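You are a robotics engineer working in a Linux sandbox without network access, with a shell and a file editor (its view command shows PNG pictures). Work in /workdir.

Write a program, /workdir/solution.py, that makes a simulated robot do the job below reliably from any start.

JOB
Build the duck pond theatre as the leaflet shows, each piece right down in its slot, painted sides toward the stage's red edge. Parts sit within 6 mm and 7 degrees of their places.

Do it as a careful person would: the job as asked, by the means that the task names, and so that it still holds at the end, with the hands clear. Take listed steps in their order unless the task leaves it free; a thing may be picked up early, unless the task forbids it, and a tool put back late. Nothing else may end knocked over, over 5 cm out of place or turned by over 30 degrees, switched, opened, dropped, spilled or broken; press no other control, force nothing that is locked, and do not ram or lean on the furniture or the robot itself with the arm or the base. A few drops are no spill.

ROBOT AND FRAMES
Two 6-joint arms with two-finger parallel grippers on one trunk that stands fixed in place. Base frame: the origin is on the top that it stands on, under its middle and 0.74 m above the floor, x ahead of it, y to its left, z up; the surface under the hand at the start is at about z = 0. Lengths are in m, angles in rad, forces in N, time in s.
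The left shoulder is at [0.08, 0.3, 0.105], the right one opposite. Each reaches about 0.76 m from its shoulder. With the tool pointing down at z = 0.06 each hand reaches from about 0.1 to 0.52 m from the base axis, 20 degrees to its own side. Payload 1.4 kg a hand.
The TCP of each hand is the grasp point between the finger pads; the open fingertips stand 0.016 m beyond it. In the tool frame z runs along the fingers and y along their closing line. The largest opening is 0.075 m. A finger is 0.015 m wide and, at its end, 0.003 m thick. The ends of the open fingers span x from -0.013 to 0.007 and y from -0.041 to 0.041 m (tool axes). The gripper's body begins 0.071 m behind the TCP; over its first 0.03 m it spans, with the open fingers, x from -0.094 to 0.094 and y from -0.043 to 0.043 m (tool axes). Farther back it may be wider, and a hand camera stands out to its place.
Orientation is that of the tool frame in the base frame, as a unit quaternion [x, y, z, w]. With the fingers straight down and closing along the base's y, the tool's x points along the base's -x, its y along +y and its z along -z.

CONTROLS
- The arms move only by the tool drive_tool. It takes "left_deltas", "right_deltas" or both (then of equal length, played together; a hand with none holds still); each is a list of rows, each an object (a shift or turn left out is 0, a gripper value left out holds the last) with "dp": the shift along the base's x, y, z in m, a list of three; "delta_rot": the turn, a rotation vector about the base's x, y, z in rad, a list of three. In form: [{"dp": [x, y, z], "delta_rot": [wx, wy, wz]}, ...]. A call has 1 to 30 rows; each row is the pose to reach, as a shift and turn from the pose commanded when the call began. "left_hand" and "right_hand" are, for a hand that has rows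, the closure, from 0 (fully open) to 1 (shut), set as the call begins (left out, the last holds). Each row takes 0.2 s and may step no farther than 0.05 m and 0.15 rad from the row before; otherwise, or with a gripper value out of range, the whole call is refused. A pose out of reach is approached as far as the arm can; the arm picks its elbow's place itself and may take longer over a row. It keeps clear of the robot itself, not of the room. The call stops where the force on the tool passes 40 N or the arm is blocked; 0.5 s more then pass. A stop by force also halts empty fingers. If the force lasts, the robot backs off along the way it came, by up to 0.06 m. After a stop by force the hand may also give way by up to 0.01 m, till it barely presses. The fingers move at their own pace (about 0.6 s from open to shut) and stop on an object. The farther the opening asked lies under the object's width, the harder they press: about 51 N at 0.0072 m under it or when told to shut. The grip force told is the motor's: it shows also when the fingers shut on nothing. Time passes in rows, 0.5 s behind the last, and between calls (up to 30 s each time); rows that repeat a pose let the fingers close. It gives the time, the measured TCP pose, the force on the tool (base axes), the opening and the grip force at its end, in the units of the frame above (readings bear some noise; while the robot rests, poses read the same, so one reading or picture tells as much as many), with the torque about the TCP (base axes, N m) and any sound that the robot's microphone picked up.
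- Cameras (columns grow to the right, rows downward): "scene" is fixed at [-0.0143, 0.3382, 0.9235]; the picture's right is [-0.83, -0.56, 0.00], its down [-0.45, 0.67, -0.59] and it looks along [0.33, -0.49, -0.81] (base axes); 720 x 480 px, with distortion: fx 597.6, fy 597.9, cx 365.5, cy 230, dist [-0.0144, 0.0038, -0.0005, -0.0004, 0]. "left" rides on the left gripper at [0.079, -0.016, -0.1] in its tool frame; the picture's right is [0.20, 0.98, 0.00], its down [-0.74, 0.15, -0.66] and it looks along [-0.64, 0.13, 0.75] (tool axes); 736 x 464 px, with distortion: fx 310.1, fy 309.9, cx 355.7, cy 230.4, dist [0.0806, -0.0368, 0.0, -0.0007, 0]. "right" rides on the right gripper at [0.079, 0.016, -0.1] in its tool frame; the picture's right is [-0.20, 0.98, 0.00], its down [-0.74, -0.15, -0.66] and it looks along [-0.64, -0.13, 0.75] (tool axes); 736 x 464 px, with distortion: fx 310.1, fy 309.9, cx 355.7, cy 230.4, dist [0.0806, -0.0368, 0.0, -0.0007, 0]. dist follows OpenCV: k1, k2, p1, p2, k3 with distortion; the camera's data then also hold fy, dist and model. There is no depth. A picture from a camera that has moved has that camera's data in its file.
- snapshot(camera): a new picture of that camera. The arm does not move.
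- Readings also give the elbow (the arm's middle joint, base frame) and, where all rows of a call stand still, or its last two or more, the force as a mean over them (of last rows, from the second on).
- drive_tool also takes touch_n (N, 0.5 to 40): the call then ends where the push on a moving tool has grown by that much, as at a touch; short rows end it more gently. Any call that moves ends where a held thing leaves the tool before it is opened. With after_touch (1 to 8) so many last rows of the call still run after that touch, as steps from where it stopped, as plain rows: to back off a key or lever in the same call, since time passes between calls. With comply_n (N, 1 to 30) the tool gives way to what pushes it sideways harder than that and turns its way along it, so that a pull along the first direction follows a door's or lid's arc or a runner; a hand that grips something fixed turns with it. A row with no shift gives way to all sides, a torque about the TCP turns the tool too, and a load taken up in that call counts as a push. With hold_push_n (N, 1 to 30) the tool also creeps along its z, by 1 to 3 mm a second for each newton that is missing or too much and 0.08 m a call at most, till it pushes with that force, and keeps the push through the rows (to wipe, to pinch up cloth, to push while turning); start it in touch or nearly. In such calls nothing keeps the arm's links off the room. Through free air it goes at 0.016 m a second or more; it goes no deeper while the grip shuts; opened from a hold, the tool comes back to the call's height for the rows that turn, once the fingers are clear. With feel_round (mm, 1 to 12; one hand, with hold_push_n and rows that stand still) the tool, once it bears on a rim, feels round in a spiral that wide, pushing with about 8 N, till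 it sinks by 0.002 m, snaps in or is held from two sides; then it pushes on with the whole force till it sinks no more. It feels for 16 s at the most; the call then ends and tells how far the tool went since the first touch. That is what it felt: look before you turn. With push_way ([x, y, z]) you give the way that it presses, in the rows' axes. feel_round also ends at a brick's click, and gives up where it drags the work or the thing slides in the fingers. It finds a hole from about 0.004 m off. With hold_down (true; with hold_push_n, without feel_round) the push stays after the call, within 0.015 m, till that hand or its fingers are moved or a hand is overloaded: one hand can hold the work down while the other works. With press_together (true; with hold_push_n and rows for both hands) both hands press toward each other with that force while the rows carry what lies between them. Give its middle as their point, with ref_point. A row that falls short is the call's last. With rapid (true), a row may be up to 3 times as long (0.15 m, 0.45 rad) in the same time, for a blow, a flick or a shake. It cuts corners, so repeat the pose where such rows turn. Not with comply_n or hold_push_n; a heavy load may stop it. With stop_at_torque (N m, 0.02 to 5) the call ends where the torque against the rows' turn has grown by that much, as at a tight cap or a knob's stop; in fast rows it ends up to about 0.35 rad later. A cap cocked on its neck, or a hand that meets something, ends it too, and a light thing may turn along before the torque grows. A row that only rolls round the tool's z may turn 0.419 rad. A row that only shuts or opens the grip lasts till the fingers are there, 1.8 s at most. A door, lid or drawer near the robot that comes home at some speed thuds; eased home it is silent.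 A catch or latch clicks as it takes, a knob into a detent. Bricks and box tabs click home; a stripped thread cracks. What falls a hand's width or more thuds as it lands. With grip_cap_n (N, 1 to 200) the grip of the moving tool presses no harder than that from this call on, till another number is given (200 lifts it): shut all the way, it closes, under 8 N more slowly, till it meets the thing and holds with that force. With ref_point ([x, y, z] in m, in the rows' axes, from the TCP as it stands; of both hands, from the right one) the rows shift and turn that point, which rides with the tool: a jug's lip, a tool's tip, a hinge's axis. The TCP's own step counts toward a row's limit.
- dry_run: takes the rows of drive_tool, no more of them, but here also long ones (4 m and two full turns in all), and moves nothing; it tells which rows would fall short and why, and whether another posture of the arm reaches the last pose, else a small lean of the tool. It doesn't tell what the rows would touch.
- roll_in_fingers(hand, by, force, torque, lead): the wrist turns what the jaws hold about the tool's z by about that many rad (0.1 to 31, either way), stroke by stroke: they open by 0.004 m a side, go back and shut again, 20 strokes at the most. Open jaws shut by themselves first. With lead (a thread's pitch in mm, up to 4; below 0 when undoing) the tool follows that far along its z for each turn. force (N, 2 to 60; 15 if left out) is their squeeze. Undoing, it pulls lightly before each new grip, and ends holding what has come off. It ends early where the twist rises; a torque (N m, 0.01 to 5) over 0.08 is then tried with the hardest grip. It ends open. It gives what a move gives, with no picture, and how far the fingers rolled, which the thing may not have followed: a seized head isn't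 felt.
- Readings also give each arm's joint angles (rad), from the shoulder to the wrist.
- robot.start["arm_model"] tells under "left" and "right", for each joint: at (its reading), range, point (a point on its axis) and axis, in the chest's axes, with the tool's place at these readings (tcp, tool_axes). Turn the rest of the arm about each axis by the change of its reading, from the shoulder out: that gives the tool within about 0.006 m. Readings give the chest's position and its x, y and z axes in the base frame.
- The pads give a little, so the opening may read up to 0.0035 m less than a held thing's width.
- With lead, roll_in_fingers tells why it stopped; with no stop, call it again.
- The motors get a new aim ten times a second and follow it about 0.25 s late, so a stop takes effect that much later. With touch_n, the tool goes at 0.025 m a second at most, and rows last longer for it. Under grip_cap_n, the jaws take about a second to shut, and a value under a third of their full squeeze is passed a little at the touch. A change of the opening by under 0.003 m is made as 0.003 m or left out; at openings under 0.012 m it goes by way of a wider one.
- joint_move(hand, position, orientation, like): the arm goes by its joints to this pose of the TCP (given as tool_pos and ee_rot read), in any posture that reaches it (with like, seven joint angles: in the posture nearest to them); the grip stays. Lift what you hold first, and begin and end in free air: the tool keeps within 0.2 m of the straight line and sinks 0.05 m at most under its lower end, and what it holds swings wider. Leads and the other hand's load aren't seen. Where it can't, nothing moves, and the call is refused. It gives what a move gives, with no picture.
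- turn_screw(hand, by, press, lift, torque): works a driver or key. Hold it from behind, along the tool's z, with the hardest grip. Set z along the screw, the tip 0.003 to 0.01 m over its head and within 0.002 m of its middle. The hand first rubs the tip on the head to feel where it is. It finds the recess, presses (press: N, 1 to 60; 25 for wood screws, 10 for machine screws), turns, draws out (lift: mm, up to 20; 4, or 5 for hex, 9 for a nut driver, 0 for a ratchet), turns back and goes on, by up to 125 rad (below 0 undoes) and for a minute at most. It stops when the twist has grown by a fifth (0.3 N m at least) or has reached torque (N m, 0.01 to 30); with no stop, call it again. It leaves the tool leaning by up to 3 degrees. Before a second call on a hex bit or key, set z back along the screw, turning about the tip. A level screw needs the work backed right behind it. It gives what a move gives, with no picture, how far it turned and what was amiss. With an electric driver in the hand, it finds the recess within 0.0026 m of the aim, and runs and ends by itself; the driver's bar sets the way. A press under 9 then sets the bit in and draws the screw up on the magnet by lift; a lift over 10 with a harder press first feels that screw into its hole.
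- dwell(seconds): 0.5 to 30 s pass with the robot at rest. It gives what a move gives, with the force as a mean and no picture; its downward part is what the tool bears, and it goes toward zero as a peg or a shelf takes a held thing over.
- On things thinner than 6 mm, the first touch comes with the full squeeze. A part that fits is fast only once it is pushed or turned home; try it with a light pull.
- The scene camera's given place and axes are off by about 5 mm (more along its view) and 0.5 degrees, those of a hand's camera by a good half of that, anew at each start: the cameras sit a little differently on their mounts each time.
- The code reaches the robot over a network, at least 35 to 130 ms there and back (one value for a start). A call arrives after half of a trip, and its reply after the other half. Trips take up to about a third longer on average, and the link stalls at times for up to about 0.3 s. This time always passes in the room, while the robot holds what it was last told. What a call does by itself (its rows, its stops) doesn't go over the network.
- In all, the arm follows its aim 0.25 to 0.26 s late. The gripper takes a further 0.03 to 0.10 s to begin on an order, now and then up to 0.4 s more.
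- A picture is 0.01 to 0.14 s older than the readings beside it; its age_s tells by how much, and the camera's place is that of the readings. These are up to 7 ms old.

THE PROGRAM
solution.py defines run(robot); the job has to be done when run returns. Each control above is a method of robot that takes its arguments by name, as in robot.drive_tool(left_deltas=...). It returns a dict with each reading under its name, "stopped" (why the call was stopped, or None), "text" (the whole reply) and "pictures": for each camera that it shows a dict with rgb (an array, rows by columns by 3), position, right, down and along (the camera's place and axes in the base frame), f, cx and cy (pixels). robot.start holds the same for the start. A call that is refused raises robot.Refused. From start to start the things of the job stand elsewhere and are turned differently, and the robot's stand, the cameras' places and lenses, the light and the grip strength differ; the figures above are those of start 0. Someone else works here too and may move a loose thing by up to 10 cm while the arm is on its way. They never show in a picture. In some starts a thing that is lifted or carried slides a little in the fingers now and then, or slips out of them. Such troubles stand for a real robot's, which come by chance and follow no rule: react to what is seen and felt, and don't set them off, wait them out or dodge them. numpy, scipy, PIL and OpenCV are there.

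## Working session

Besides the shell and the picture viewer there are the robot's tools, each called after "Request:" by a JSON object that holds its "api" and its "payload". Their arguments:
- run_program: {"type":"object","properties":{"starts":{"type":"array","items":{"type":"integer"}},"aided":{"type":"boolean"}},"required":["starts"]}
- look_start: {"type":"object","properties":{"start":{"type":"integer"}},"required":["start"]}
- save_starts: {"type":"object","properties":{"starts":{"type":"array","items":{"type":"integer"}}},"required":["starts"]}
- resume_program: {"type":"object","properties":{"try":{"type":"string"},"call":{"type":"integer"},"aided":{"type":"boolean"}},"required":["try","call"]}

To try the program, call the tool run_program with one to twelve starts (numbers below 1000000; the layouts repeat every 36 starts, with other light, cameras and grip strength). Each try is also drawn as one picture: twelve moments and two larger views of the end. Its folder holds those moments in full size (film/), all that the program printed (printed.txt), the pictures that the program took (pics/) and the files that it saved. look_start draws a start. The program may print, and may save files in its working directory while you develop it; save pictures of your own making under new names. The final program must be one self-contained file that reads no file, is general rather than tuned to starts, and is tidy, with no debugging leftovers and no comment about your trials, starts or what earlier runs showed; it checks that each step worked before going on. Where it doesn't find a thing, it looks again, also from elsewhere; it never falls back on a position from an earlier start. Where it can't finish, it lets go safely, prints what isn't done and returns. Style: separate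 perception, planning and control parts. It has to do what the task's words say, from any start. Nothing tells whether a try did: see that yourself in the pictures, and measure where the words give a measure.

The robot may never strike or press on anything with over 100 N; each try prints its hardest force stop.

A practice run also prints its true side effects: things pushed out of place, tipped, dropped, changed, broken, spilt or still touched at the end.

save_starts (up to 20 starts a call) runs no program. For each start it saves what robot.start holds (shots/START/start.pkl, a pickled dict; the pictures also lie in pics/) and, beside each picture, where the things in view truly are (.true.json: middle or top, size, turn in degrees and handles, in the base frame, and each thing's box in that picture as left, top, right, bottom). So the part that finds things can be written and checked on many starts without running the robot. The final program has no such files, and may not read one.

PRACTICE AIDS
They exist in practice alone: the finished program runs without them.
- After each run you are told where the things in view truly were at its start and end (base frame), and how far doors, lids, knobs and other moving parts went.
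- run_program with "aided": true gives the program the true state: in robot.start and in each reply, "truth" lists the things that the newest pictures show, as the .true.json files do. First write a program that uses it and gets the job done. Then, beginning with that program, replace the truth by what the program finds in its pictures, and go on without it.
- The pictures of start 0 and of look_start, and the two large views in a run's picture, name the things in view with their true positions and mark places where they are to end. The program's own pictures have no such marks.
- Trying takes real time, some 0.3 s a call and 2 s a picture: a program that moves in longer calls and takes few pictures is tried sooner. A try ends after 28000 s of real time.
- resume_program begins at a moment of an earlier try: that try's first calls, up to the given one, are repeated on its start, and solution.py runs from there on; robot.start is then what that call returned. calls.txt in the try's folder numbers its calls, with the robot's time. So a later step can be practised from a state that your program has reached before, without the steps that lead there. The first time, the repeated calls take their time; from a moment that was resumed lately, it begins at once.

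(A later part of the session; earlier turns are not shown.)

```bash
cd /workdir; cat src/p7_plan.py
```

```text
# ======================================================================================
# Planning
# ======================================================================================

UP = np.array([0, 0, 1.0])


def other(hand):
    return HANDS[hand == "left"]


def nearest(bodies, centres, radii, horizon=0.04):
    """For each set of balls the least distance to the bodies, up to the horizon."""
    points, radii = centres.reshape(-1, 3).T.copy(), np.broadcast_to(radii, centres.shape[:-1]).ravel()
    least = np.full(len(radii), horizon)

    def near(local, low, high, chosen):
        return np.maximum(low[:, None] - local, local - high[:, None]).max(0) - radii[chosen] < least[chosen]

    for body in bodies:
        local = body.pose[:3, :3].T @ (points - body.pose[:3, 3:])
        some = np.flatnonzero(near(local, body.shape.low, body.shape.high, np.s_[:]))
        for solid, box in zip(body.shape.solids, body.shape.boxes) if len(some) else ():
            few = some[near(local.take(some, 1), *box, some)]
            if len(few):
                least[few] = np.minimum(least[few], solid.distance(local.take(few, 1).T) - radii[few])
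    return least.reshape(centres.shape[:-1]).min(-1)


def between(first, first_radii, second, second_radii):
    """The least distance between two sets of balls, or between those of each pair in two stacks of sets."""
    if first.ndim == 3:
        pairs = zip(first, np.broadcast_to(second, (len(first), *second.shape[-2:])))
        return np.array([between(a, first_radii, b, second_radii) for a, b in pairs])
    return ((cdist(first, second) - second_radii).min(1) - first_radii).min()


class Space:
    """The room that one arm has, with a certain gap between its fingers and perhaps a piece between them."""
    LEAST_MARGIN = 0.045

    def __init__(self, world, hand, gap, held=None, grip=None, without=(), extra=(), alone=False):
        self.world, self.hand, self.chain, self.gap, self.stand = world, hand, CHAINS[hand], gap, world.belief.stand(hand)
        self.bodies = [world.room, world.trunk, *extra] + [b for b in world.bodies() if b is not held and b not in without]
        self.load = None if held is None else carry(grip, held.shape.points[held.shape.rank < 0.12])
        self.errors = world.belief.joint_errors(hand, world.belief.readings[hand], np.zeros(6))
        self.rivals = []
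        if not alone:
            self.beside(world.belief.joints(other(hand)))

    def beside(self, q, gap=None):
        """Keeps clear of the other arm at these joint angles, in truth and as the robot reckons it."""
        self.rivals.append((self.world.arm_balls(other(self.hand), q, gap), self.world.read_balls(other(self.hand), q, gap)))
        return self

    def near_seat(self, piece, play=SLOT_PLAY):
        self.bodies = [self.world.giving_way(body, piece, play) for body in self.bodies]
        return self

    def balls(self, q):
        return carry(self.stand, self.chain.balls(q, self.gap))

    def solve(self, tool):
        return self.chain.solve(inverse(self.stand) @ tool)

    def tool(self, q):
        return self.stand @ self.chain.tool(q)

    def margin(self, q):
        return np.minimum(self.chain.margin(q), self.chain.margin(q - self.errors))

    def clearance(self, q):
        """For a stack of joint angles; where a joint is too near its limit there is none."""
        reached = self.margin(q) > self.LEAST_MARGIN
        result, q = np.full(len(q), -1.0), q[reached]
        if len(q):
            centres, radii = self.balls(q), self.chain.radii
            if self.load is not None:
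                centres = np.concatenate([carry(self.tool(q), self.load), centres], 1)
                radii = np.r_[np.full(len(self.load), MM), radii]
            least = nearest(self.bodies, centres[:, :-5], radii[:-5])
            least = np.minimum(least, 2 * (between(centres[:, :-15], radii[:-15], centres[:, -9:], radii[-9:]) - 0.012))
            for true, read in self.rivals:
                apart = between(centres, radii, true, self.chain.berth)
                near = apart < 0.08
                reckoned = between(self.world.read_balls(self.hand, q[near], self.gap), self.chain.radii, read, self.chain.berth)
                least[near] = np.min([least[near], apart[near], reckoned - 0.003], 0)
            result[reached] = least
        return result

    def line(self, tool, shift, step=0.004):
        """Joint angles along a straight shift of the tool."""
        count = int(np.ceil(np.linalg.norm(shift) / step))
        return self.solve(shifted(tool, np.linspace(0, 1, count + 1)[:, None] * shift))

    def way_out(self, tool):
        """The best straight shift in the plane of the pads that takes the fingers clear, and the clearance on it."""
        best = (-np.inf, None, -1)
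        for angle in np.radians([0, 20, -20, 40, -40, 65, -65, 90, -90]):
            way = tool[:3, :3] @ (np.sin(angle), 0, -np.cos(angle))
            clearances = self.clearance(self.line(tool, 0.1 * way, 0.005))
            for end in range(3, len(clearances)):
                least = clearances[:end + 1].min()
                if clearances[end] > 0.0105 and least > -0.002:
                    score = min(least, 0.004) * 1000 - 0.4 * abs(angle) - 0.08 * end + 70 * min(clearances[end], 0.018)
                    best = max(best, (score, 0.005 * end * way, least), key=lambda option: option[0])
        return best[1:]


class Router:
    """Finds paths in joint space that keep more room the farther they are from their ends."""
    ROOM = 0.018
    WEIGHTS = np.array([0.45, 0.45, 0.35, 0.26, 0.2, 0.12])

    def __init__(self, space, start, goal, rng):
        self.space, self.rng, self.ends = space, rng, np.array([start, goal])
        space.LEAST_MARGIN = min(space.LEAST_MARGIN, space.margin(self.ends).min() - 0.005)
        self.at_ends = np.maximum(space.clearance(self.ends), (-0.03, -0.004))

    def length(self, step):
        return np.linalg.norm(step * self.WEIGHTS, axis=-1)

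    def free(self, a, b):
        q = np.linspace(a, b, int(self.length(b - a) / 0.006) + 2)
        needed = np.minimum(self.room, (self.at_ends - 0.0015 + 0.12 * self.length(q[:, None] - self.ends)).min(1))
        return all((self.space.clearance(q[part]) >= needed[part]).all() for part in (np.s_[3::6], np.s_[:]))

    def route(self):
        for self.room in (self.ROOM, self.ROOM / 2):
            path = list(self.ends) if self.free(*self.ends) else self._grown()
            if path:
                return self._shortened(path)
        return None

    def _roomier(self, q):
        """A short step from these joint angles that gains room and height."""
        way, best = np.zeros(6), []
        for length, scatter in ((0.006, 1), (0.012, 0.3), (0.025, 0.2), (0.04, 0.12)):
            ways = unit(way + scatter * self.rng.normal(size=(60, 6)))
            nodes = q + length * ways / self.WEIGHTS
            gains = self.space.clearance(nodes) + 0.1 * self.space.tool(nodes)[:, 2, 3] + 0.04 * np.minimum(self.space.margin(nodes), 0.3)
            order = np.argsort(-gains)
            way, best = unit(ways[order[:4]].mean(0)), [nodes[order[0]]] + best
        return next((node for node in best if self.free(q, node)), q)

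    def _grown(self):
        """Grows two trees from the ends till they meet: first out of the narrows, then at random."""
        chain = self.space.chain
        low, high = np.maximum(self.ends.min(0) - 0.8, chain.LOW), np.minimum(self.ends.max(0) + 0.8, chain.HIGH)
        trees = [[[end]] for end in self.ends]
        for attempt in range(700):
            grown, opposite = trees[attempt % 2], trees[1 - attempt % 2]
            if attempt < 10 or self.rng.random() < 0.05:
                branch = grown[-1] if attempt < 10 else grown[self.rng.integers(len(grown))]
                node = self._roomier(branch[-1])
            else:
                aim = self.rng.uniform(low, high)
                branch = min(grown, key=lambda path: self.length(path[-1] - aim))
                node = branch[-1] + (aim - branch[-1]) * min(1, self.rng.uniform(0.04, 0.16) / self.length(aim - branch[-1]))
            if self.free(branch[-1], node):
                grown.append(branch + [node])
                meeting = min(opposite, key=lambda path: self.length(path[-1] - node))
                if self.free(node, meeting[-1]):
                    path = grown[-1] + meeting[::-1]
                    return path[::-1] if attempt % 2 else path
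        return None

    def _shortened(self, path):
        kept, here = [path[0]], 0
        while here < len(path) - 1:
            here = next(k for k in range(len(path) - 1, here, -1) if k == here + 1 or self.free(path[here], path[k]))
            kept.append(path[here])
        return kept


class Grasp:
    """A hand, the tool's pose in the frame of the piece that it takes, and the piece's width there. If it takes
    the piece from the other hand, the offer is that arm's joint angles."""
    OPENING, RELEASE = 0.010, 0.005

    def __init__(self, hand, tool, width, opening=OPENING):
        self.hand, self.tool, self.width, self.open_gap, self.offer = hand, tool, width, width + opening, None


def thickness(piece):
    return piece.shape.handle.high[2] - piece.shape.handle.low[2]


def face_grasps(piece):
    """Poses of the tool that pinch the piece by its faces, with a mark for how well each holds it."""
    solid = piece.shape.handle
    step = np.clip((solid.high - solid.low)[:2] / 12, 0.003, 0.011)
    middle = (solid.high + solid.low) / 2
    offsets = [np.arange(-int(h / s), int(h / s) + 1) * s for h, s in zip((solid.high - solid.low)[:2] / 2, step)]
    spots = np.array([(middle[2], middle[0] + y, middle[1] + z) for y in offsets[0] for z in offsets[1]])
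    tools, marks = [], []
    for side, tilt in itertools.product((1, -1), np.radians(np.arange(-170, 181, 10))):
        axes = about(0, tilt) @ np.array([[0, side, 0], [side, 0, 0], [0, 0, -1]])
        frames = pose(spots - axes @ PINCH, axes)
        cover = (solid.distance(carry(frames, PAD)) < -0.0008).mean(1)
        roots = carry(frames, [(x, 0, -0.055) for x in np.linspace(-0.09, 0.005, 12)])
        kept = (cover > 0.45) & (piece.shape.distance(roots).min(1) > 0)
        mark = 4 * np.minimum(cover, 0.85) - 14 * np.abs(spots[:, 1]) - 3 * spots[:, 2] - 0.3 * min(tilt ** 2, 2)
        tools.append(frames[kept])
        marks.append(mark[kept])
    return np.concatenate(tools), np.concatenate(marks)


class Station:
    """Where a hand takes a piece, or leaves it in its seat, with a mark for how well each grasp suits that."""

    def __init__(self, world, piece, hand, tools, room, play, at_seat):
        rise, width = piece.part.gate + 0.005, thickness(piece)
        places = [world.goal(piece) @ piece.part.way_in(h) if at_seat else shifted(piece.pose, h * UP) for h in (0, rise)]
        self.tools, self.room, self.exits = places[0] @ tools, room, {}
        gap = width + (Grasp.RELEASE if at_seat else Grasp.OPENING)
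        self.open = Space(world, hand, gap, without=[piece], alone=True)
        shut = Space(world, hand, width, without=[piece], alone=True)
        if at_seat:
            self.open.near_seat(piece, play), shut.near_seat(piece, play)
        low, high = (shut.solve(place @ tools) for place in places)
        margins = np.minimum(shut.margin(low), shut.margin(high))
        self.marks = np.full(len(tools), -np.inf)
        self.open.LEAST_MARGIN = shut.LEAST_MARGIN = 0.03 + 12 * room
        reached = np.flatnonzero(margins > shut.LEAST_MARGIN)
        for batch in np.array_split(reached, len(reached) // 200 + 1) if len(reached) else ():
            least = self.open.clearance(low[batch])
            batch, least = batch[least > room], least[least > room]
            least = np.minimum(least, shut.clearance(high[batch]))
            self.marks[batch] = np.where(least > room, 7 * np.minimum(margins[batch], 0.2) + 400 * np.minimum(least, 0.005), -np.inf)
        self.open.bodies.append(Body(piece.shape, places[0]))

    def has_exit(self, index):
        if index not in self.exits:
            out, least = self.open.way_out(self.tools[index])
            self.exits[index] = out is not None and least > min(self.room - 0.001, 0.001)
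        return self.exits[index]


def can_set_in(world, piece):
    """Whether the hand that holds the piece can bring it to its seat as it is held now."""
    tool = inverse(world.belief[piece.name])[None]
    station = Station(world, piece, world.holder(piece), tool, -0.0015, SLOT_PLAY, True)
    return np.isfinite(station.marks[0])


def find_offer(world, piece, give, take, rng):
    """Joint angles at which one hand holds the piece out for the other, or None."""
    grasps, radii, berth = (give, take), CHAINS[give.hand].radii, CHAINS[give.hand].berth
    giver = Space(world, give.hand, give.open_gap, piece, inverse(give.tool), alone=True)
    taker = Space(world, take.hand, take.open_gap, without=[piece], alone=True)
    spots = carry(world.trunk.pose, rng.uniform((0.15, -0.2, 0.18), (0.45, 0.2, 0.45), (6000, 3)))
    frames = pose(spots, Rotation.from_quat(rng.normal(size=(len(spots), 4))).as_matrix())
    for _ in range(4):
        margins = np.min([space.margin(space.solve(frames @ grasp.tool @ pose((0, 0, back))))
                          for space, grasp in zip((giver, taker), grasps) for back in (0, -0.05)], 0)
        order = np.argsort(frames[:, 2, 3] - 2 * np.minimum(margins, 0.25))[:60]
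        frames, margins = frames[order[margins[order] > 0]], margins[order[margins[order] > 0]]
        if len(frames) == 0:
            return None
        q = giver.solve(frames @ give.tool), taker.solve(frames @ take.tool)
        read = [world.read_balls(grasp.hand, angles, grasp.open_gap) for grasp, angles in zip(grasps, q)]
        room = np.min([giver.clearance(q[0]) - 0.022, taker.clearance(q[1]) - 0.022, 0.1 * margins,
                       between(giver.balls(q[0]), radii, taker.balls(q[1]), berth), between(read[0], radii, read[1], berth)], 0)
        best = np.argsort(-room)[:15]
        for k in best[room[best] > 0.008][:2]:
            sides = [Space(world, grasp.hand, grasp.open_gap, without=[piece], extra=[Body(piece.shape, frames[k])],
                           alone=True).beside(rival[k], max(give.open_gap, take.open_gap)) for grasp, rival in zip(grasps, q[::-1])]
            if all(side.way_out(frames[k] @ grasp.tool)[1] > 0.002 for side, grasp in zip(sides, grasps)):
                return q[0][k]
        frames = np.repeat(frames[best], 100, 0)
        frames = pose(frames[:, :3, 3] + rng.normal(0, 0.03, (len(frames), 3)),
                      Rotation.from_rotvec(rng.normal(0, 0.2, (len(frames), 3))).as_matrix() @ frames[:, :3, :3])
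    return None


def rooms_between(firsts, seconds):
    """For each pair of grasps from the two lists, about how far apart the hands are while both hold the piece."""
    chain = CHAINS[firsts[0].hand]
    few = np.r_[0:len(chain.hand):5, -9:-5]
    a, b = (np.array([carry(g.tool, CHAINS[g.hand].hand_balls(g.open_gap)[few]) for g in grasps]) for grasps in (firsts, seconds))
    radii = chain.hand[few, 3]
    gaps = (cdist(balls, b.reshape(-1, 3)).reshape(len(few), len(b), -1) - radii[:, None, None] for balls in a)
    return np.array([(gap.min(0) - radii).min(1) for gap in gaps]) - 0.01


class GraspPlanner:
    """Finds the shortest chain of grasps, from hand to hand, that takes a piece to its seat."""

    def __init__(self, world, piece, rng, room, play):
        self.world, self.piece, self.rng = world, piece, rng
        self.tools, self.marks = face_grasps(piece)
        self.width, self.holder = thickness(piece), world.holder(piece)
        self.goals = {hand: Station(world, piece, hand, self.tools, room, play, True) for hand in HANDS}
        self.starts = {hand: Station(world, piece, hand, self.tools, room, play, False) for hand in HANDS if not self.holder}

    def direct(self):
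        """A grasp that serves from where the piece stands to its seat."""
        options = [(self.marks[k] + both[k], hand, k) for hand in self.starts
                   for both in [np.minimum(self.starts[hand].marks, self.goals[hand].marks)] for k in np.flatnonzero(np.isfinite(both))]
        for _, hand, k in sorted(options, reverse=True)[:60]:
            if self.starts[hand].has_exit(k) and self.goals[hand].has_exit(k):
                return Grasp(hand, self.tools[k], self.width)
        return None

    def indirect(self):
        """The next grasp of the best chain with one or two changes of hand."""
        if self.holder:
            held = Grasp(self.holder, inverse(self.world.belief[self.piece.name]), self.world.belief.gaps[self.holder])
            held.mark, held.has_exit = 0, lambda: True
            firsts = {self.holder: [held]}
        else:
            firsts = {hand: self._some(hand, self.starts[hand], 400) for hand in HANDS}
        lasts = {hand: self._some(hand, self.goals[hand], 80) for hand in HANDS}
        short = [chain for hand in firsts for chain in self._chains(firsts[hand], lasts[other(hand)])]
        long = (chain for hand in firsts for chain in self._chains(firsts[hand], self._some(other(hand), None, 300), lasts[hand]))
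        for chains in (short, long):
            chains = (grasps for _, grasps in sorted(chains, key=lambda chain: -chain[0]) if grasps[0].has_exit() and grasps[-1].has_exit())
            for grasps in itertools.islice(chains, 15):
                offers = (find_offer(self.world, self.piece, *pair, self.rng) for pair in zip(grasps, grasps[1:]))
                grasps[1].offer = next(offers)
                if grasps[1].offer is not None and all(offer is not None for offer in offers):
                    return grasps[1] if self.holder else grasps[0]
        return None

    def _some(self, hand, station, count):
        """A varied choice among the grasps that suit a station, or among all."""
        marks, grasps = self.marks + (station.marks if station else 0), []
        for k in np.argsort(-marks - 1.5 * self.rng.gumbel(size=len(marks)))[:min(count, np.isfinite(marks).sum())]:
            grasps.append(Grasp(hand, self.tools[k], self.width))
            grasps[-1].mark, grasps[-1].has_exit = marks[k], functools.partial(Station.has_exit, station, k)
        return grasps

    def _chains(self, firsts, seconds, thirds=None):
        """For each second grasp, a first and perhaps a third that go well with it, and the chain's mark."""
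        sides = [firsts] if thirds is None else [firsts, thirds]
        if not seconds or not all(sides):
            return []
        marks, partners = np.array([grasp.mark for grasp in seconds]), []
        for side in sides:
            rooms = rooms_between(seconds, side)
            fits = np.where(rooms > 0.005, 150 * np.minimum(rooms, 0.035), -np.inf) + [grasp.mark for grasp in side]
            fits = fits + 0.4 * self.rng.gumbel(size=fits.shape)
            marks = marks + fits.max(1)
            partners.append([side[k] for k in fits.argmax(1)])
        return [(mark, (first, second, *third)) for mark, second, first, *third in zip(marks, seconds, *partners) if np.isfinite(mark)]


def choose_grasp(world, piece, rng):
    """The next grasp on the piece's way: roomy rather than tight, and by one hand rather than by two."""
    planners = []
    for room, play in ((0.0025, 0), (0.001, SLOT_PLAY / 3), (0.0005, 0.8 * SLOT_PLAY)):
        planners.append(GraspPlanner(world, piece, rng, room, play))
        if grasp := planners[-1].direct():
            return grasp
    return planners[0].indirect() or planners[2].indirect()


def choose_steadying(world, piece):
    """A grasp whose wide open fingers go round the top of a leaning piece and close where it would stand upright."""
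    tools, width, opening = face_grasps(piece)[0], thickness(piece), 0.028
    heights = carry(tools, PINCH[None])[:, 0, 2]
    places = world.leaning(piece, 0) @ tools[heights > heights.max() - 0.02]
    options = []
    for hand in HANDS:
        space = Space(world, hand, width + opening, alone=True)
        q = space.solve(places)
        free = Space(world, hand, width + opening, without=[piece], alone=True).clearance(q)
        marks = 7 * np.minimum(space.margin(q), 0.2) + 100 * np.minimum(free, 0.015) - 5 * np.abs(places[:, 1, 3])
        options += [(marks[k], space, places[k]) for k in np.flatnonzero((free > 0.005) & (space.clearance(q) > 0.001))]
    for _, space, tool in sorted(options, key=lambda option: -option[0])[:40]:
        if space.way_out(tool)[1] > 0.001:
            return Grasp(space.hand, inverse(piece.pose) @ tool, width, opening)
    return None


def choose_view(world, space, hand, points, facing, rng, distance=0.15, room=0.02):
    """Joint angles from which the hand's camera sees the points best: from the side they face, and from no
    nearer than the distance."""
    chain, mount, target, here = space.chain, world.belief[hand, "mount"], points.mean(0), world.belief.joints(hand)
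    scene, rival = world.bodies(), world.arm_balls(other(hand))

    def framed(local):
        slopes = local[..., :2] / np.maximum(local[..., 2:], 1e-3)
        return np.minimum(1.05 - np.abs(slopes[..., 0]), np.minimum(slopes[..., 1] + 0.68, 0.6 * np.abs(slopes[..., 0]) - 0.05 - slopes[..., 1]))

    def share_seen(camera):
        eye = camera[:3, 3]
        lengths, rays = np.linalg.norm(points - eye, axis=1), unit(points - eye)
        seen = (trace(eye, rays, scene, 0.3 * MM)[0] > lengths - MM) & (framed(rays @ camera[:3, :3]) > 0)
        along = np.clip((rival - eye) @ rays.T, 0, lengths)
        gaps = np.linalg.norm(eye + along[..., None] * rays - rival[:, None], axis=2)
        return (seen & (gaps > chain.radii[:, None]).all(0)).mean()

    q, best = rng.uniform(chain.LOW, chain.HIGH, (30000, 6)), []
    q[:, 0] = rng.uniform(-1.3, 1.7, len(q))
    for scatter in (0.25, 0.12, 0.06):
        cameras = space.tool(q) @ mount
        offsets = cameras[:, :3, 3] - target
        lengths = np.linalg.norm(offsets, axis=1)
        scores = np.log(np.maximum(offsets @ unit(np.asarray(facing, float)), 1e-3) / lengths) - np.abs(np.log(lengths / distance))
        scores += 4 * np.minimum(framed(carry(inverse(cameras), points[::len(points) // 7 + 1])), 0.2).mean(1)
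        scores += 3 * np.minimum(np.sin(q[:, 4]), 0.6) - 0.06 * np.linalg.norm(q - here, axis=1)
        order = np.flatnonzero((space.margin(q) > 0.08) & (cameras[:, 2, 3] > 0.05) & (offsets[:, 2] > 0.01))
        order = order[np.argsort(-scores[order])][:300]
        order = order[space.clearance(q[order]) > room][:25]
        best = sorted(best + [(scores[k] + 3 * share_seen(cameras[k]), q[k]) for k in order], key=lambda option: -option[0])[:5]
        if not best:
            return None
        q = np.vstack([angles + rng.normal(0, scatter, (500, 6)) for _, angles in best])
    return best[0][1]
```

```bash
cd /workdir; cat src/p8_control.py
```

```text
# ======================================================================================
# Control
# ======================================================================================


class Trouble(Exception):
    """A step did not work."""


def damped_step(rates, wanted, chosen):
    """The step of the chosen joints that comes nearest to the wanted change."""
    rates = rates * chosen
    return np.linalg.solve(rates.T @ rates + 1e-4 * np.eye(6), rates.T @ wanted)


class Arm:
    """Drives one arm. A moving joint trails its command by a lead that grows with its load. A resting joint sticks
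    till the command is half as far ahead again, so small steps are made by swings that fade out round the aim."""
    LEAD = np.array([0.0045, 0.003, 0.013, 0.008, 0.008, 0.0085])
    LEAD_PER_LOAD = np.array([0, 0.0018, 0, 0.008, 0.018, 0])
    BIAS = np.array([0, -0.002, -0.002, -0.0023, -0.0007, 0])
    SWINGS = np.repeat([1.9, -1.7, 1.5, -1.3, 1.1, -0.9], 2)
    SHOULDER = np.eye(6)[1]

    def __init__(self, robot, hand, belief):
        self.robot, self.hand, self.belief, self.chain = robot, hand, belief, CHAINS[hand]
        belief.note(robot.start)
        self.command, self.adrift, self.way_back = self.reading, True, []
        self.extra = {way: np.zeros(6) for way in (1, 0, -1)}

    @property
    def reading(self):
        return self.belief.readings[self.hand]

    @property
    def gap(self):
        return self.belief.gaps[self.hand]

    @property
    def tool(self):
        return self.belief.tool(self.hand)

    def _friction(self, q):
        return self.LEAD + self.LEAD_PER_LOAD * np.abs(self.chain.load(q))

    def _lead(self, q, ways):
        return self.BIAS + ways * self._friction(q) + np.abs(ways) * np.where(ways > 0, self.extra[1], self.extra[-1])

    def _learn(self, ways):
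        """Corrects the leads of the joints that have just moved freely these ways."""
        surprise = self.command - self.reading - self._lead(self.reading, ways)
        for way in (1, -1):
            self.extra[way] += 0.4 * np.where(ways == way, np.clip(surprise, -0.006, 0.006), 0)

    def anchor(self):
        """Makes the present pose the commanded one, which the robot does not tell. Near the other arm it may refuse."""
        q = np.clip(self.reading, self.chain.LOW + 0.01, self.chain.HIGH - 0.01)
        tool = self.chain.tool(q)
        with contextlib.suppress(self.robot.Refused):
            self.belief.note(self.robot.joint_move(hand=self.hand, position=tool[:3, 3].tolist(), like=np.insert(q, 2, 0).tolist(),
                                                   orientation=Rotation.from_matrix(tool[:3, :3]).as_quat().tolist()))
            self.command, self.adrift = q, False

    def send(self, commands, gap=None):
        """Plays commanded joint angles, one set a row; a step that is too long for a row takes several."""
        options = {} if gap is None else {self.hand + "_hand": float(np.clip(1 - gap / WIDEST_GAP, 0, 1))}
        rows = [self.command]
        for q in np.clip(commands, self.chain.LOW + 0.004, self.chain.HIGH - 0.004):
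            step = difference(self.chain.tool(q), self.chain.tool(rows[-1]))
            count = int(max(np.linalg.norm(step[:3]) / 0.044, np.linalg.norm(step[3:]) / 0.135)) + 1
            rows += list(np.linspace(rows[-1], q, count + 1)[1:])
        for first in range(1, len(rows), 30):
            part, origin = rows[first:first + 30], self.chain.tool(self.command)
            steps = [difference(tool, origin) for tool in self.chain.tool(part)]
            deltas = [{"dp": step[:3].tolist(), "delta_rot": step[3:].tolist()} for step in steps]
            reply = self.robot.drive_tool(**{self.hand + "_deltas": deltas}, **options)
            self.belief.note(reply)
            if reply["stopped"] or "out of reach" in reply["text"]:
                self.command, self.adrift = self.reading, True
                self.way_back = rows[np.linalg.norm(np.array(rows) - self.reading, axis=1).argmin()::-1]
                raise Trouble("the %s arm stopped: %s" % (self.hand, reply["stopped"] or "out of reach"))
            self.command = part[-1]

    def back_off(self):
        """After a stop, goes back a little along the way it came."""
        rows, self.way_back = self.way_back, []
        here = self.chain.tool(self.reading)[:3, 3]
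        rows = list(itertools.takewhile(lambda q: np.linalg.norm(self.chain.tool(q)[:3, 3] - here) < 0.05, rows))
        if rows:
            self.send(rows)

    def grip(self, gap, rows=3):
        self.send([self.command] * rows, gap)

    def travel(self, space, path):
        """Follows a path of true joint angles, slowly where there is little room."""
        self.extra = {way: 0.6 * extra for way, extra in self.extra.items()}
        rows = []
        for a, b in zip(path, path[1:]):
            q = np.linspace(a, b, 60)
            tools = self.chain.tool(q)
            shift = np.linalg.norm(np.diff(tools[:, :3, 3], axis=0), axis=1)
            swing = np.linalg.norm(np.diff(tools[:, :3, :3], axis=0), axis=(1, 2)) / np.sqrt(2)
            pace = np.clip(0.9 * minimum_filter1d(space.clearance(q), 9)[1:], 0.007, 0.032)
            times = np.r_[0, np.cumsum(np.maximum(shift, 0.26 * swing) / pace)]
            marks = np.interp(np.linspace(0, times[-1], int(times[-1]) + 2)[1:], times, np.linspace(0, 1, 60))
            q, ways = a + (b - a) * np.r_[marks, 1, 1][:, None], np.sign(b - a)
            rows += list(q - self.belief.joint_errors(self.hand, q, ways) + self._lead(q, ways))
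        self.send(rows + rows[-1:])
        self.belief.ways[self.hand] = ways

    def glide(self, tool, pace=0.006):
        """Moves the tool in a straight line to a pose in the board's frame. Tells the ways of the joints that slid."""
        start, before = self.tool, self.reading
        step = difference(tool, start)
        count = int(max(np.linalg.norm(step[:3]), 0.2 * np.linalg.norm(step[3:])) / pace) + 1
        line = np.array([nudged(start, step * part) for part in np.linspace(0, 1, count + 1)])
        path = self.chain.solve(inverse(self.belief.stand(self.hand)) @ line)
        if np.isnan(path).any():
            raise Trouble("the %s arm does not reach" % self.hand)
        ways, rows = self.belief.ways[self.hand].copy(), []
        moving = np.abs(path - path[0]).max(0) > 0.15 * self._friction(before)
        for last, q in zip(path, path[1:]):
            ways = np.where(moving & (np.abs(q - last) > 1e-4), np.sign(q - last), ways)
            aim = q - self.belief.joint_errors(self.hand, q - (path[0] - before), ways)
            rows.append(np.where(moving, aim + self._lead(aim, np.sign(ways)), before + self.BIAS))
        self.send([rows[0] - 0.8 * moving * (path[1] - path[0])] + rows + rows[-1:] * 2)
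        return np.where(moving & (ways * (self.reading - before) > 0.004), np.sign(ways), 0)

    def rates(self, point):
        """How a frame that rides with the tool shifts and turns with each joint, in the board's frame."""
        q, stand = self.belief.joints(self.hand), self.belief.stand(self.hand)
        moved = stand @ self.chain.tool(q + 1e-5 * np.eye(6)) @ point
        return np.array([difference(frame, self.tool @ point) for frame in moved]).T / 1e-5

    def trim(self, aim, weights, point=np.eye(4)):
        """One correction of a frame that rides with the tool: a glide if it is far from the aim, else a small step
        by as few joints as serve."""
        miss = difference(self.tool @ point, aim)
        if np.linalg.norm(weights @ miss) > 0.006:
            self._learn(self.glide(aim @ inverse(point)))
            SAY("settle", difference(self.tool @ point, aim), "glide")
            return
        rates, friction, wanted = self.rates(point), self._friction(self.reading), -weights @ miss
        weighted = weights @ rates
        scatter = np.square(0.16 * friction * np.linalg.norm(weighted, axis=0)) + (0.005 * friction) ** 2
        steps = [damped_step(weighted, wanted, np.array(chosen)) for chosen in itertools.product((0, 1), repeat=6)][1:]
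        step = min(steps, key=lambda s: np.square(weighted @ s - wanted).sum() + scatter[s != 0].sum() + 3e-4 * s @ s)
        swing = (step != 0) * friction * np.where(np.abs(rates[2]) > 0.1, np.sign(rates[2]), np.sign(step))
        ways = np.where(step == 0, self.belief.ways[self.hand], 0)
        middle = self.belief.joints(self.hand) + step - self.belief.joint_errors(self.hand, self.reading, ways)
        self.send(middle + self.BIAS + (step != 0) * self.extra[0] + np.r_[self.SWINGS, 0][:, None] * swing)
        self.extra[0] += 0.4 * (step != 0) * np.clip(middle - self.reading, -0.005, 0.005)
        self.belief.shake(self.hand, ways, step != 0)
        SAY("settle", difference(self.tool @ point, aim), "%.2f>%.2f" % (np.linalg.norm(wanted) / MM, np.linalg.norm(weights @ difference(self.tool @ point, aim)) / MM), step / MM)

    def settle(self, aim, weights, tolerance, tries):
        for _ in range(tries):
            if np.linalg.norm(weights @ difference(self.tool, aim)) > tolerance:
                self.trim(aim, weights)

    def plunge(self, angle):
        """Lowers the tool by the shoulder alone, so that it keeps to one arc however the joint slips."""
        rest, lead = self.reading + self.BIAS, self._friction(self.reading)
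        self.send(rest + self.SHOULDER * (lead + angle * np.array([0, 0.4, 0.7, 1, 1])[:, None]))
```

```bash
cd /workdir; for d in runs/017_*; do echo "== $d"; grep -E "Trying|!!|plunged.* [1-9]$|missed|jolted|survey.*False" $d/full.txt | grep -v " look " | cut -c1-130 | head -24; done
```

```text
== runs/017_start108020
  [86] plunged [-5.  -0.3 12.6 -5.9 -0.3 11.8] 1
  [100] jolted sky
  [107] plunged [-0.5  0.7  8.6 -0.3  0.7  5.9] 2
  [129] jolted sun
  [133] jolted sun
  [152] jolted sun
  [190] jolted hill
  [214] plunged [-1.2 -0.4  7.1 -0.9 -0.4  6.8] 1
  [242] fixture missed False True
  [244] fixture missed False True
  [246] fixture missed False True
  [324] fixture missed False True
  [326] fixture missed False True
  [328] fixture missed False True
  [331] fixture missed False True
  [333] fixture missed False True
  [335] fixture missed False True
  [338] fixture missed False True
  [340] fixture missed False True
  [342] fixture missed False True
Trying again: the first duckling is not where it was
  [408] jolted first duckling
  [410] jolted first duckling
  [411] jolted first duckling
== runs/017_start10819
  [160] fixture missed False True
  [162] fixture missed False True
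  [164] fixture missed False True
  [168] jolted apple tree
  [282] jolted mother duck
  [353] jolted second duckling
  [362] jolted second duckling
  [364] jolted second duckling
  [370] jolted second duckling
  [384] jolted stage
  [395] jolted left reed
  [574] jolted arch
== runs/017_start1094
  [264] jolted mother duck
  [276] jolted mother duck
  [290] plunged [-0.   0.3 10.3 -0.   0.3 10.4] 1
  [313] jolted first duckling
  [318] jolted first duckling
  [352] jolted second duckling
  [375] jolted stage
  [382] jolted left reed
== runs/017_start121
  [156] jolted apple tree
  [204] fixture missed False True
  [206] fixture missed False True
  [208] fixture missed False True
  [234] fixture missed False True
  [236] fixture missed False True
  [238] fixture missed False True
  [241] fixture missed False True
  [243] fixture missed False True
  [245] fixture missed False True
  [248] fixture missed False True
  [250] fixture missed False True
  [252] fixture missed False True
  [318] jolted first duckling
  [349] jolted second duckling
  [371] jolted stage
  [559] jolted arch
  [591] survey sky:True/-4 sun:True/-5 apple tr:True/65 cherry t:True/-5 left pil:False/-1 right pi:True/-4 arch:True/-9
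== runs/017_start180028
  [146] plunged [-0.2 -0.4  7.  -0.8 -0.4  7.8] 1
Trying again: the first duckling is not down in its seat
  [376] jolted second duckling
  [587] jolted right pillar
  [607] jolted arch
  [615] fixture missed True False
  [617] fixture missed True False
  [619] fixture missed True False
== runs/017_start18026
  [49] fixture missed False None
  [313] jolted first duckling
  [436] jolted stage
  [549] jolted arch
  [576] plunged [1.8 0.4 1.3 0.9 0.5 7.8] 1
== runs/017_start1825
  [55] fixture missed False None
  [57] fixture missed False None
  [59] fixture missed False None
  [155] jolted sun
  [185] fixture missed False True
  [187] fixture missed False True
  [189] fixture missed False True
  [368] jolted second duckling
  [370] jolted second duckling
  [401] jolted left reed
  [599] jolted arch
== runs/017_start203
  [265] fixture missed False True
  [267] fixture missed False True
  [269] fixture missed False True
  [272] fixture missed False True
  [274] fixture missed False True
  [276] fixture missed False True
  [347] jolted first duckling
  [377] jolted second duckling
  [399] jolted stage
== runs/017_start360033
  [159] fixture missed False True
  [161] fixture missed False True
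  [163] fixture missed False True
  [306] jolted first duckling
  [360] jolted stage
  [409] jolted right reed
  [543] jolted arch
== runs/017_start37
  [63] jolted sky
  [91] plunged [-2.6  1.8 13.1 -3.2  1.8 12.5] 1
  [109] plunged [-0.3  0.3  9.6 -0.3  0.3  9.2] 2
  [219] fixture missed False True
  [221] fixture missed False True
  [223] fixture missed False True
  [291] fixture missed False True
  [293] fixture missed False True
  [295] fixture missed False True
  [300] fixture missed False True
  [304] fixture missed False True
  [306] fixture missed False True
  [308] fixture missed False True
  [372] jolted first duckling
  [407] jolted second duckling
  [437] jolted stage
  [625] jolted arch
  [628] jolted arch
  [630] jolted arch
== runs/017_start720021
  [185] jolted apple tree
  [189] fixture missed False True
  [191] fixture missed False True
  [193] fixture missed False True
  [202] fixture missed False True
  [295] jolted mother duck
  [295] fixture missed False True
  [297] jolted mother duck
  [297] fixture missed False True
  [299] fixture missed False True
  [303] fixture missed False True
  [305] fixture missed False True
  [307] fixture missed False True
  [310] fixture missed False True
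  [312] fixture missed False True
  [314] fixture missed False True
  [320] fixture missed False True
  [322] fixture missed False True
  [324] fixture missed False True
  [350] fixture missed False True
  [352] fixture missed False True
  [354] jolted first duckling
  [361] jolted first duckling
  [379] jolted second duckling
== runs/017_start94
  [165] fixture missed False True
  [167] fixture missed False True
  [169] fixture missed False True
  [376] jolted stage
  [387] jolted left reed
  [465] jolted short wave
  [557] jolted arch
  [562] jolted arch
  [568] jolted arch
```

```bash
cd /workdir; awk '/== \[33[0-9]\]|== \[34[0-9]\]/{f=1} f{print} /== \[4[0-9][0-9]\]/{if(f)exit}' runs/017_start10819/full.txt | cut -c1-220 | head -90
```

```text
== [345] second duckling t=754 cpu=134
  [345] grasp second duckling right [ 0.   0.2 -1. ] [ 0.   1.2 16.3]
    look 348 right b:612/0.97 stage:237/0.85 secon:129/0.62 [1. 0.1 0. 1.6 1.2 1.5] [ 0.1 -0.  0.  0.3 0.3 0.6] [-0.1 0.2 0. -0.3 1.9 4.7]
    look 348 right b:612/0.97 stage:237/0.85 secon:128/0.67 J:secon [1. 0.1 0. 1.6 1.2 1.4] [ 0.1 -0.  0.  0.3 0.3 0.7] [-0.3 -0.3 0.5 -6.1 4.4 9.4]
    look 348 right b:612/0.97 stage:237/0.85 secon:129/0.70 J:secon [1. 0.1 0. 1.6 1.2 1.5] [ 0.1 -0.  0.  0.3 0.3 0.6] [ -0.4 -1.4  1.5 -17.5  4.1 11.5]
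    look 350 right b:585/0.90 stage:151/0.92 secon:104/0.58 [-0. -0.3 0.1 -0.9 2.5 0.2] [-0. -0.  0.  0.3 0.2 0.3] [ 0. -0. -0. -0.1 -0.4 -2.1]
    look 350 right b:585/0.90 stage:151/0.91 secon:93/0.49 J:secon [-0. -0.3 0.1 -0.9 2.5 0.2] [-0. -0.  0.  0.3 0.2 0.3] [ 0.1 -0.2 -1.4 0.3 -3.7 -6. ]
    look 350 right b:585/0.90 stage:152/0.92 secon:93/0.50 J:secon [-0. -0.3 0.1 -0.9 2.5 0.2] [-0. -0.  0.  0.3 0.2 0.3] [ 0.2  0.6 -4.7 -53.7  3.4 -9.5]
  [351] shut [-0.4 -0.3 -0.  -2.9 -1.8 -3.4] 0.0036
    look 353 right b:600/0.96 stage:216/0.83 secon:60/0.55 [ 0.3 0. -0.2 0.3 2.2 -0.6] [ 0. -0.  0.  0.3 0.4 0.6] [ 0.1 -0.2 0.1 -3.8 1.6 -0.2]
    look 353 right b:600/0.96 stage:216/0.84 secon:61/0.61 J:secon [ 0.3 0. -0.2 0.3 2.2 -0.6] [ 0. -0.  0.  0.3 0.4 0.5] [ 0.1 -0.8  0.1 -25.3  1.4 -0.3]
    look 353 right b:600/0.96 stage:216/0.83 secon:60/0.54 J:secon [ 0.3 0. -0.2 0.3 2.2 -0.6] [ 0. -0.  0.  0.3 0.4 0.6] [ 0.1 -1.2 -0.2 -61.2  1.7 -0.2]
  [353] jolted second duckling
  [353] grip [ 0.4  0.  -0.4  0.1 22.5  0.1]
== [353] second duckling t=773 cpu=138
    look 358 left b:443/0.99 stage:738/0.96 secon:134/0.90 [-0.6 0.6 0.6 -0.1 -0.5 -1.5] [ 0.2 0.1 0.1 0.2 0.9 -0.3] [-0.3 1. -0.4 5.9 0.6 -1.5]
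    look 359 right b:74/1.00 stage:691/0.83 secon:48/0.69 [-0.1 0.2 -0.  1.8 1.2 0.6] [-0.  0.  0.  0. -0.  0.2] [-0.2 0.1 0.1 -0.2 0.3 1.2]
    look 359 right b:74/1.00 stage:691/0.83 secon:49/0.69 J:secon [-0.1 0.2 -0.1 1.8 1.2 0.6] [-0.  0.  0.  0. -0.  0.2] [ -0.3 -0.1 -0.2 -16.8  0.5  1.9]
  [360] settle [ 1.2  0.1  1.5  0.9 -5.9 -4.3] glide
    look 361 left b:371/0.99 stage:723/0.97 secon:107/0.91 [-0.1 0.1 -0.  0.4 0.2 0.7] [ 0.1 0.1 0.1 0.2 0.9 -0.4] [-0.2 -0.1 -0.2 -1.6 1.1 -0.8]
    look 362 right b:79/1.00 stage:754/0.83 secon:58/0.64 [-0.  0.1 0.2 -0.3 1.  0.4] [-0. -0.  0.  0.5 -0.1 0.2] [-0.2 0.  0.1 -0.5 1.7 0.6]
    look 362 right b:79/1.00 stage:754/0.83 secon:58/0.75 J:secon [-0.1 0.1 0.2 -0.4 0.9 0.3] [-0.1 -0.  0.  0.5 -0.1 0.1] [-0.2 0.4 -1.6 5.  1.4 1.5]
  [362] jolted second duckling
  [363] settle [-0.1 -0.3  0.8 -5.9 24.4 -5.9] 1.49>0.68 [ 0.   3.3  0.  -5.2  0.   0. ]
    look 364 right b:79/1.00 stage:760/0.81 secon:61/0.59 [-0.  0.2 0. -1.2 1.4 2. ] [-0. -0.1 0.  0.9 0.3 -0.3] [-0.3 0.1 -0.2 1.2 1.4 1.4]
    look 364 right b:79/1.00 stage:760/0.81 secon:58/0.69 J:secon [-0.  0.2 0. -1.2 1.3 2. ] [-0. -0.  0.  0.9 0.3 -0.3] [-0.3 1.3 -0.8 30.2 0.9 1.5]
  [364] jolted second duckling
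  [365] settle [ 0.1 -0.   0.2 19.7 22.9 -8.2] 1.31>0.54 [0.  0.  0.  0.  7.2 3.7]
    look 366 right b:79/1.00 stage:769/0.83 secon:59/0.64 [ 0.2 0.3 -0.1 0.1 -0.2 2.7] [-0. -0.1 0.  1.1 0.3 -0.3] [-0.  0.1 0.1 4.9 0.1 2.1]
    look 366 right b:79/1.00 stage:770/0.82 secon:57/0.68 J:secon [ 0.2 0.3 -0.1 0.1 -0.2 2.7] [-0. -0.1 0.  1.1 0.3 -0.3] [-0.  0.2 -0.1 3.8 0.3 2.2]
    look 366 right b:79/1.00 stage:770/0.83 secon:59/0.69 J:secon [ 0.2 0.3 -0.1 0.1 -0.2 2.7] [-0. -0.1 0.  1.1 0.3 -0.3] [-0.  0.  0.1 3.5 0.3 2.2]
  [366] lined [ 0.   0.2  0.3 24.5 23.1 -6.1] 2 [-0.3 -0.2 -1.  -2.2  4.9 -0. ]
  [367] plunged [0.3 0.5 7.9 0.1 0.5 7.6] 0
    look 369 left b:322/0.99 stage:676/0.96 secon:62/0.89 [ 0.1 0. -0.1 0.  0.1 0.1] [ 0.2 0.1 0.1 0.2 0.4 -0.7] [ 0.1 -0.8  2.3 -26.  -1.1 -0.7]
    look 369 left b:322/0.99 stage:676/0.96 secon:62/0.91 J:secon [ 0.1 0. -0.1 0.  0.  0.1] [ 0.2 0.1 0.1 0.2 0.4 -0.7] [ 0.  -0.9  2.7 -41.6 -0.2 -1.6]
    look 370 right b:80/1.00 stage:712/0.81 secon:36/0.47 [-0.1 0.1 -0.1 -0.1 1. -2.3] [-0.2 -0.  0.  0.2 -0.2 0.8] [ 0.1 -0.1 -0.1 -1.7 0.6 -1.1]
    look 370 right b:80/1.00 stage:709/0.82 secon:38/0.54 J:secon [-0.1 0.1 -0.1 -0.1 1.1 -2.3] [-0.2 -0.  0.  0.2 -0.2 0.8] [ -0.1 -2.8  1. -32.2 -0.1 -1.9]
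    look 370 right b:80/1.00 stage:710/0.81 secon:39/0.51 J:secon [-0.1 0.1 -0.1 -0.1 1. -2.3] [-0.2 -0.  0.  0.2 -0.2 0.8] [-0.1 -1.2 0.8 -2.9 0.5 -1.1]
  [370] jolted second duckling
    look 370 right b:80/1.00 stage:712/0.81 [-0.1 0. -0.1 -0.1 1. -2.3] [-0.2 -0.  0.  0.2 -0.2 0.8]
  [370] sunk [ 0.1 -0.   2.7  0.1 -0.   3. ] True 0.0021883247179602812
    look 373 left b:420/0.99 stage:741/0.93 secon:128/0.97 [ 0.2 0. -0. -0.4 0.7 0. ] [ 0.2 0.1 0.1 -0.1 -0. -0.2] [-0.5 0.1 -1.5 -6.7 28.3 4.9]
    look 374 right b:79/0.98 stage:752/0.82 secon:102/0.69 [-0.1 -0.2 0.1 -2.1 0.3 -2. ] [-0.2 0.1 0.  0.2 -0.1 0.2] [ 0.6 -0.8 -1.2 0.9 9.7 -0.2]
  [374] left [ 0.1 -0.8 -0.   0.3 -0.8  0.3] True 0.04012586754354443
    look 377 left b:786/0.99 stage:361/0.98 [-0.4 -0.3 0.4 -1.9 0.4 -1.6] [ 0.2 0.2 0.1 -0.6 0.1 -0.6]
    look 377 left b:784/0.99 stage:361/0.92 sky:134/0.90 sun:86/0.85 [ 0. -0.  0.  0.1 0. -0.1] [ 0.1 0.1 0.1 -0.6 -0.1 -0.3] [ 0. -0.1 0.1 -3.  3.1 -2.4] [ 0.3 0.3 0.3 -3.  1. -0.4]
    look 377 left b:784/0.99 stage:359/0.92 sun:86/0.83 sky:134/0.90 [ 0. -0.  0.  0.1 0. -0. ] [ 0.1 0.  0.1 -0.6 -0.1 -0.2] [-0.1 0.1 0. -1. -1.6 0.6] [ 0. -0.  0. -1.1 -0.5 -0.5]
    look 377 left b:784/0.99 stage:360/0.92 apple:225/0.97 [ 0. -0.  0.  0.1 0. -0. ] [ 0.1 0.  0.1 -0.6 -0.1 -0.1] [-0.  0.2 -0. -0.2 0.6 0.2]
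    look 377 left b:782/1.00 stage:360/0.92 cherr:199/0.95 [-0. -0.  0.  0.1 0. -0. ] [ 0.1 0.  0.1 -0.7 -0.2 -0.1] [ 0.2 0.7 -0.3 -3.  1.8 -7.4]
    look 377 left b:782/1.00 stage:359/0.92 secon:99/0.94 [ 0. -0. 0. 0. 0. -0.] [ 0.1 0.  0.1 -0.7 -0.2 -0.1] [ 0.  0.2 -0.1 -0. -0.9 1. ]
  [377] survey sky:True/-2 sun:True/-5 apple tr:True/60 cherry t:True/-4 second d:True/39
== [377] left reed t=832 cpu=150
  [377] grasp left reed right [ 0.  -0.2 -1. ] [ 0.  -0.  14.5]
    look 382 right b:763/0.97 stage:78/0.95 left :147/0.83 [-0. -0.2 0.2 1.4 1.6 -0.2] [-0. -0. -0.  0.4 0. -0.2] [-0.1 -0.2 0. -0.4 -2.3 -0.9]
    look 384 right b:732/0.97 stage:34/0.35 left :169/0.75 [-0.2 -0. -0.  0.2 1.2 -0. ] [-0. -0.  0. -0.1 0. -0.3] [ 0.  0.  0.1 -0.6 0.1 -1.7]
    look 384 right b:732/0.98 stage:37/0.65 left :169/0.75 J:stage [-0.2 -0.1 -0.  0.3 1.2 0.3] [-1.  0.3 0. -0.  0.  0.1] [ 0. -0.  0.1 -0.5 0. -1.5]
    look 384 right b:732/0.97 stage:37/0.65 left :169/0.75 J:stage [-0.2 -0.1 -0.  0.3 1.2 0.3] [-1.7 0.8 0. -0.  0.  5.4] [ 0.  0.  0.1 -0.5 0. -1.5]
  [384] jolted stage
  [385] shut [-0.  -0.4 -0.2  0.3  0.7  7.7] 0.0031
    look 387 right b:803/0.97 stage:35/0.72 left :104/0.82 [ 0.1 0.1 -0.5 0.4 1.7 -0. ] [ 0.4 -0.2 0. -0.  0. -3.1] [-0.2 -0.9 0.3 -9.4 -0.6 -1.2]
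    look 387 right b:803/0.97 stage:35/0.72 left :103/0.84 J:left  [ 0.1 0.1 -0.5 0.3 1.7 -0. ] [ 0.4 -0.2 0. -0.  0. -2.9] [ -0.3 -1.2 -0.3 -23.8  1.5 -0.7]
  [387] grip [ 0.7  0.1 -0.8  1.8 10.2  1.5]
== [387] left reed t=861 cpu=154
    look 391 left b:473/0.87 stage:534/0.90 left :45/0.80 [-0.7 0.6 -0.  2.8 4.8 0. ] [ 0.1 0.  0. -0.3 -0.1 -0.5] [-0.1 2.6 -0.8 -0.3 0.3 0.1]
    look 391 left b:472/0.87 stage:534/0.90 left :46/0.83 J:left  [-0.7 0.6 -0.  2.8 4.8 0. ] [ 0.1 0.  0. -0.3 -0.1 -0.5] [-0.1 2.6 -0.8 0.3 0.3 0. ]
    look 392 right b:226/1.00 stage:593/0.82 left :87/0.80 [-0.6 0.8 -0.5 3.8 -0.6 -3.4] [ 0.1 -0.  0.  0.4 0.4 1.8] [-0.2 -0.1 -0. 17.1 -1.5 -5.3]
    look 392 right b:226/0.99 stage:592/0.82 left :88/0.83 J:left  [-0.7 0.7 -0.5 3.9 -0.8 -3.2] [ 0.1 -0.  0.  0.3 0.4 1.9] [-0.3 -0.7 0.5 16.7 -1.1 -3.9]
  [393] settle [ 0.2  1.3  0.2  9.5 -2.   2.3] glide
    look 394 left b:470/0.90 stage:525/0.89 left :48/0.88 [-0.1 -0.  0.2 -0.8 0.2 -0.2] [ 0.  0.  0. -0.1 -0.1 -0. ] [-0. -0.1 0.1 -2.3 0.4 -0.3]
    look 394 left b:470/0.90 stage:525/0.89 left :48/0.88 J:left  [-0.1 -0.  0.2 -0.8 0.2 -0.2] [ 0.  0.  0. -0.1 -0.1 -0. ] [-0. -0.1 0.1 -6.5 0.1 -0.4]
    look 395 right b:189/0.99 stage:616/0.79 left :94/0.78 [-0.4 0.1 0.2 -0.9 -0.2 0.6] [0.1 0. 0. 0.4 0.5 0.8] [-0.2 -0.1 -0.  0. -2.3 -1. ]
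    look 395 right b:189/0.99 stage:616/0.79 left :89/0.86 J:left  [-0.4 0.1 0.1 -0.9 -0.4 0.7] [0.1 0. 0. 0.4 0.5 0.9] [-0.4 -0.6 0.2 -4.1 -1. -0.4]
  [395] jolted left reed
  [396] settle [ -0.3   0.7  -0.8 -18.3   9.6   0.3] 1.40>0.80 [-1.9  4.4  0.  -5.   0.   0. ]
    look 397 right b:187/0.99 stage:618/0.78 left :100/0.87 [ 0.4 -0.1 -0.4 -0.8 -0.7 -1. ] [0. 0. 0. 0.4 0.1 0.9] [ 0.4 -0.3 -0.1 1.7 -0.1 1. ]
    look 397 right b:187/0.99 stage:619/0.78 left :106/0.87 J:left  [ 0.4 -0.1 -0.4 -0.9 -0.8 -1. ] [0. 0. 0. 0.4 0.1 0.9] [ 0.3 -0.6 0.7 9.1 -0.4 0.9]
  [397] lined [  0.    0.4  -0.9 -16.5   9.4   0.8] 1 [-0.1 -0.3 -1.  -3.5  2.  -0. ]
  [398] plunged [-0.2 -0.9  6.5 -0.2 -0.9  6.9] 0
    look 400 left b:479/0.90 stage:514/0.90 left :35/0.94 [ 0.1 0.  0. -0.2 -0.6 0.4] [ 0.2 -0.1 0. -0. -0.2 0.2] [ 0.  0.7 0.  0.4 0. -1. ]
    look 401 right b:175/0.99 stage:623/0.77 left :96/0.85 [ 0.1 -0.  0.2 -1.9 -0.9 0.7] [-0.1 0.1 0.  0.5 0.5 1. ] [ 0.3 -0.6 -0.3 0.3 -3.4 -0. ]
    look 401 right b:175/0.99 stage:623/0.77 left :100/0.86 J:left  [ 0.1 -0.1 0.2 -1.9 -1.  0.8] [-0.1 0.1 -0.  0.5 0.4 1.1] [ 0.1 -1.2 0.7 5.7 -2.5 0.9]
  [401] sunk [ 0.1 -0.4  0.3  0.1 -0.4  0.3] True 3.6662833656218916e-05
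    look 404 left b:485/0.91 stage:515/0.91 left :169/0.82 [ 0. -0.  0. -0.9 -0.1 -0. ] [ 0. -0.1 0. -0.1 -0.2 -0.8] [ 0.3  0.2 -0.2 -1.6 -13.9 -9.6]
    look 405 right b:334/0.99 stage:468/0.80 left :143/0.77 [-0.1 0.3 0.  2.8 -2.6 -0.7] [-0.  0.2 0.1 0.3 0.1 1.2] [-0.4 0. -0.  5.6 9.6 -6.4]
  [405] left [ 0.2 -0.3  0.   0.  -0.3  0.1] True -0.004095670875170662
    look 410 left b:867/1.00 stage:495/0.92 [-0.  0.1 -0.2 -0.2 -1.6 -1.6] [ 0.3 0.  0.1 -0.3 0.1 0.1]
    look 410 left b:868/0.99 stage:492/0.92 sky:139/0.75 sun:75/0.81 [ 0. -0. -0. -0.1 -0.1 0. ] [ 0.2 0.  0.1 -0.3 -0.1 -0.2] [ 0.1 -0.2 -0.1 -0.9 -0.6 0.5] [ 0.  0. -0.1 -0.9 -1.7 1.3]
    look 410 left b:869/0.99 stage:495/0.92 sun:75/0.81 sky:139/0.75 [ 0.  0. -0. -0.1 -0.1 0. ] [ 0.1 0.  0.1 -0.3 -0.1 -0.2] [ 0.1 -0. -0. -0.4 -0.5 0.2] [ 0. -0.1 -0. -0.5 0.2 -0.5]
    look 410 left b:869/0.99 stage:495/0.93 apple:165/0.94 [ 0.  0. -0. -0.1 -0.1 0. ] [ 0.1 0.  0.1 -0.3 -0.1 -0.2] [-0.  0. -0. -0.1 -1.3 0.7]
    look 410 left b:869/0.99 stage:493/0.92 cherr:155/0.95 [ 0.  0. -0. -0.1 -0.  0. ] [ 0.1 0.  0. -0.3 -0.2 -0.1] [ 0.  0. -0.1 -1.3 -1.4 1.1]
```

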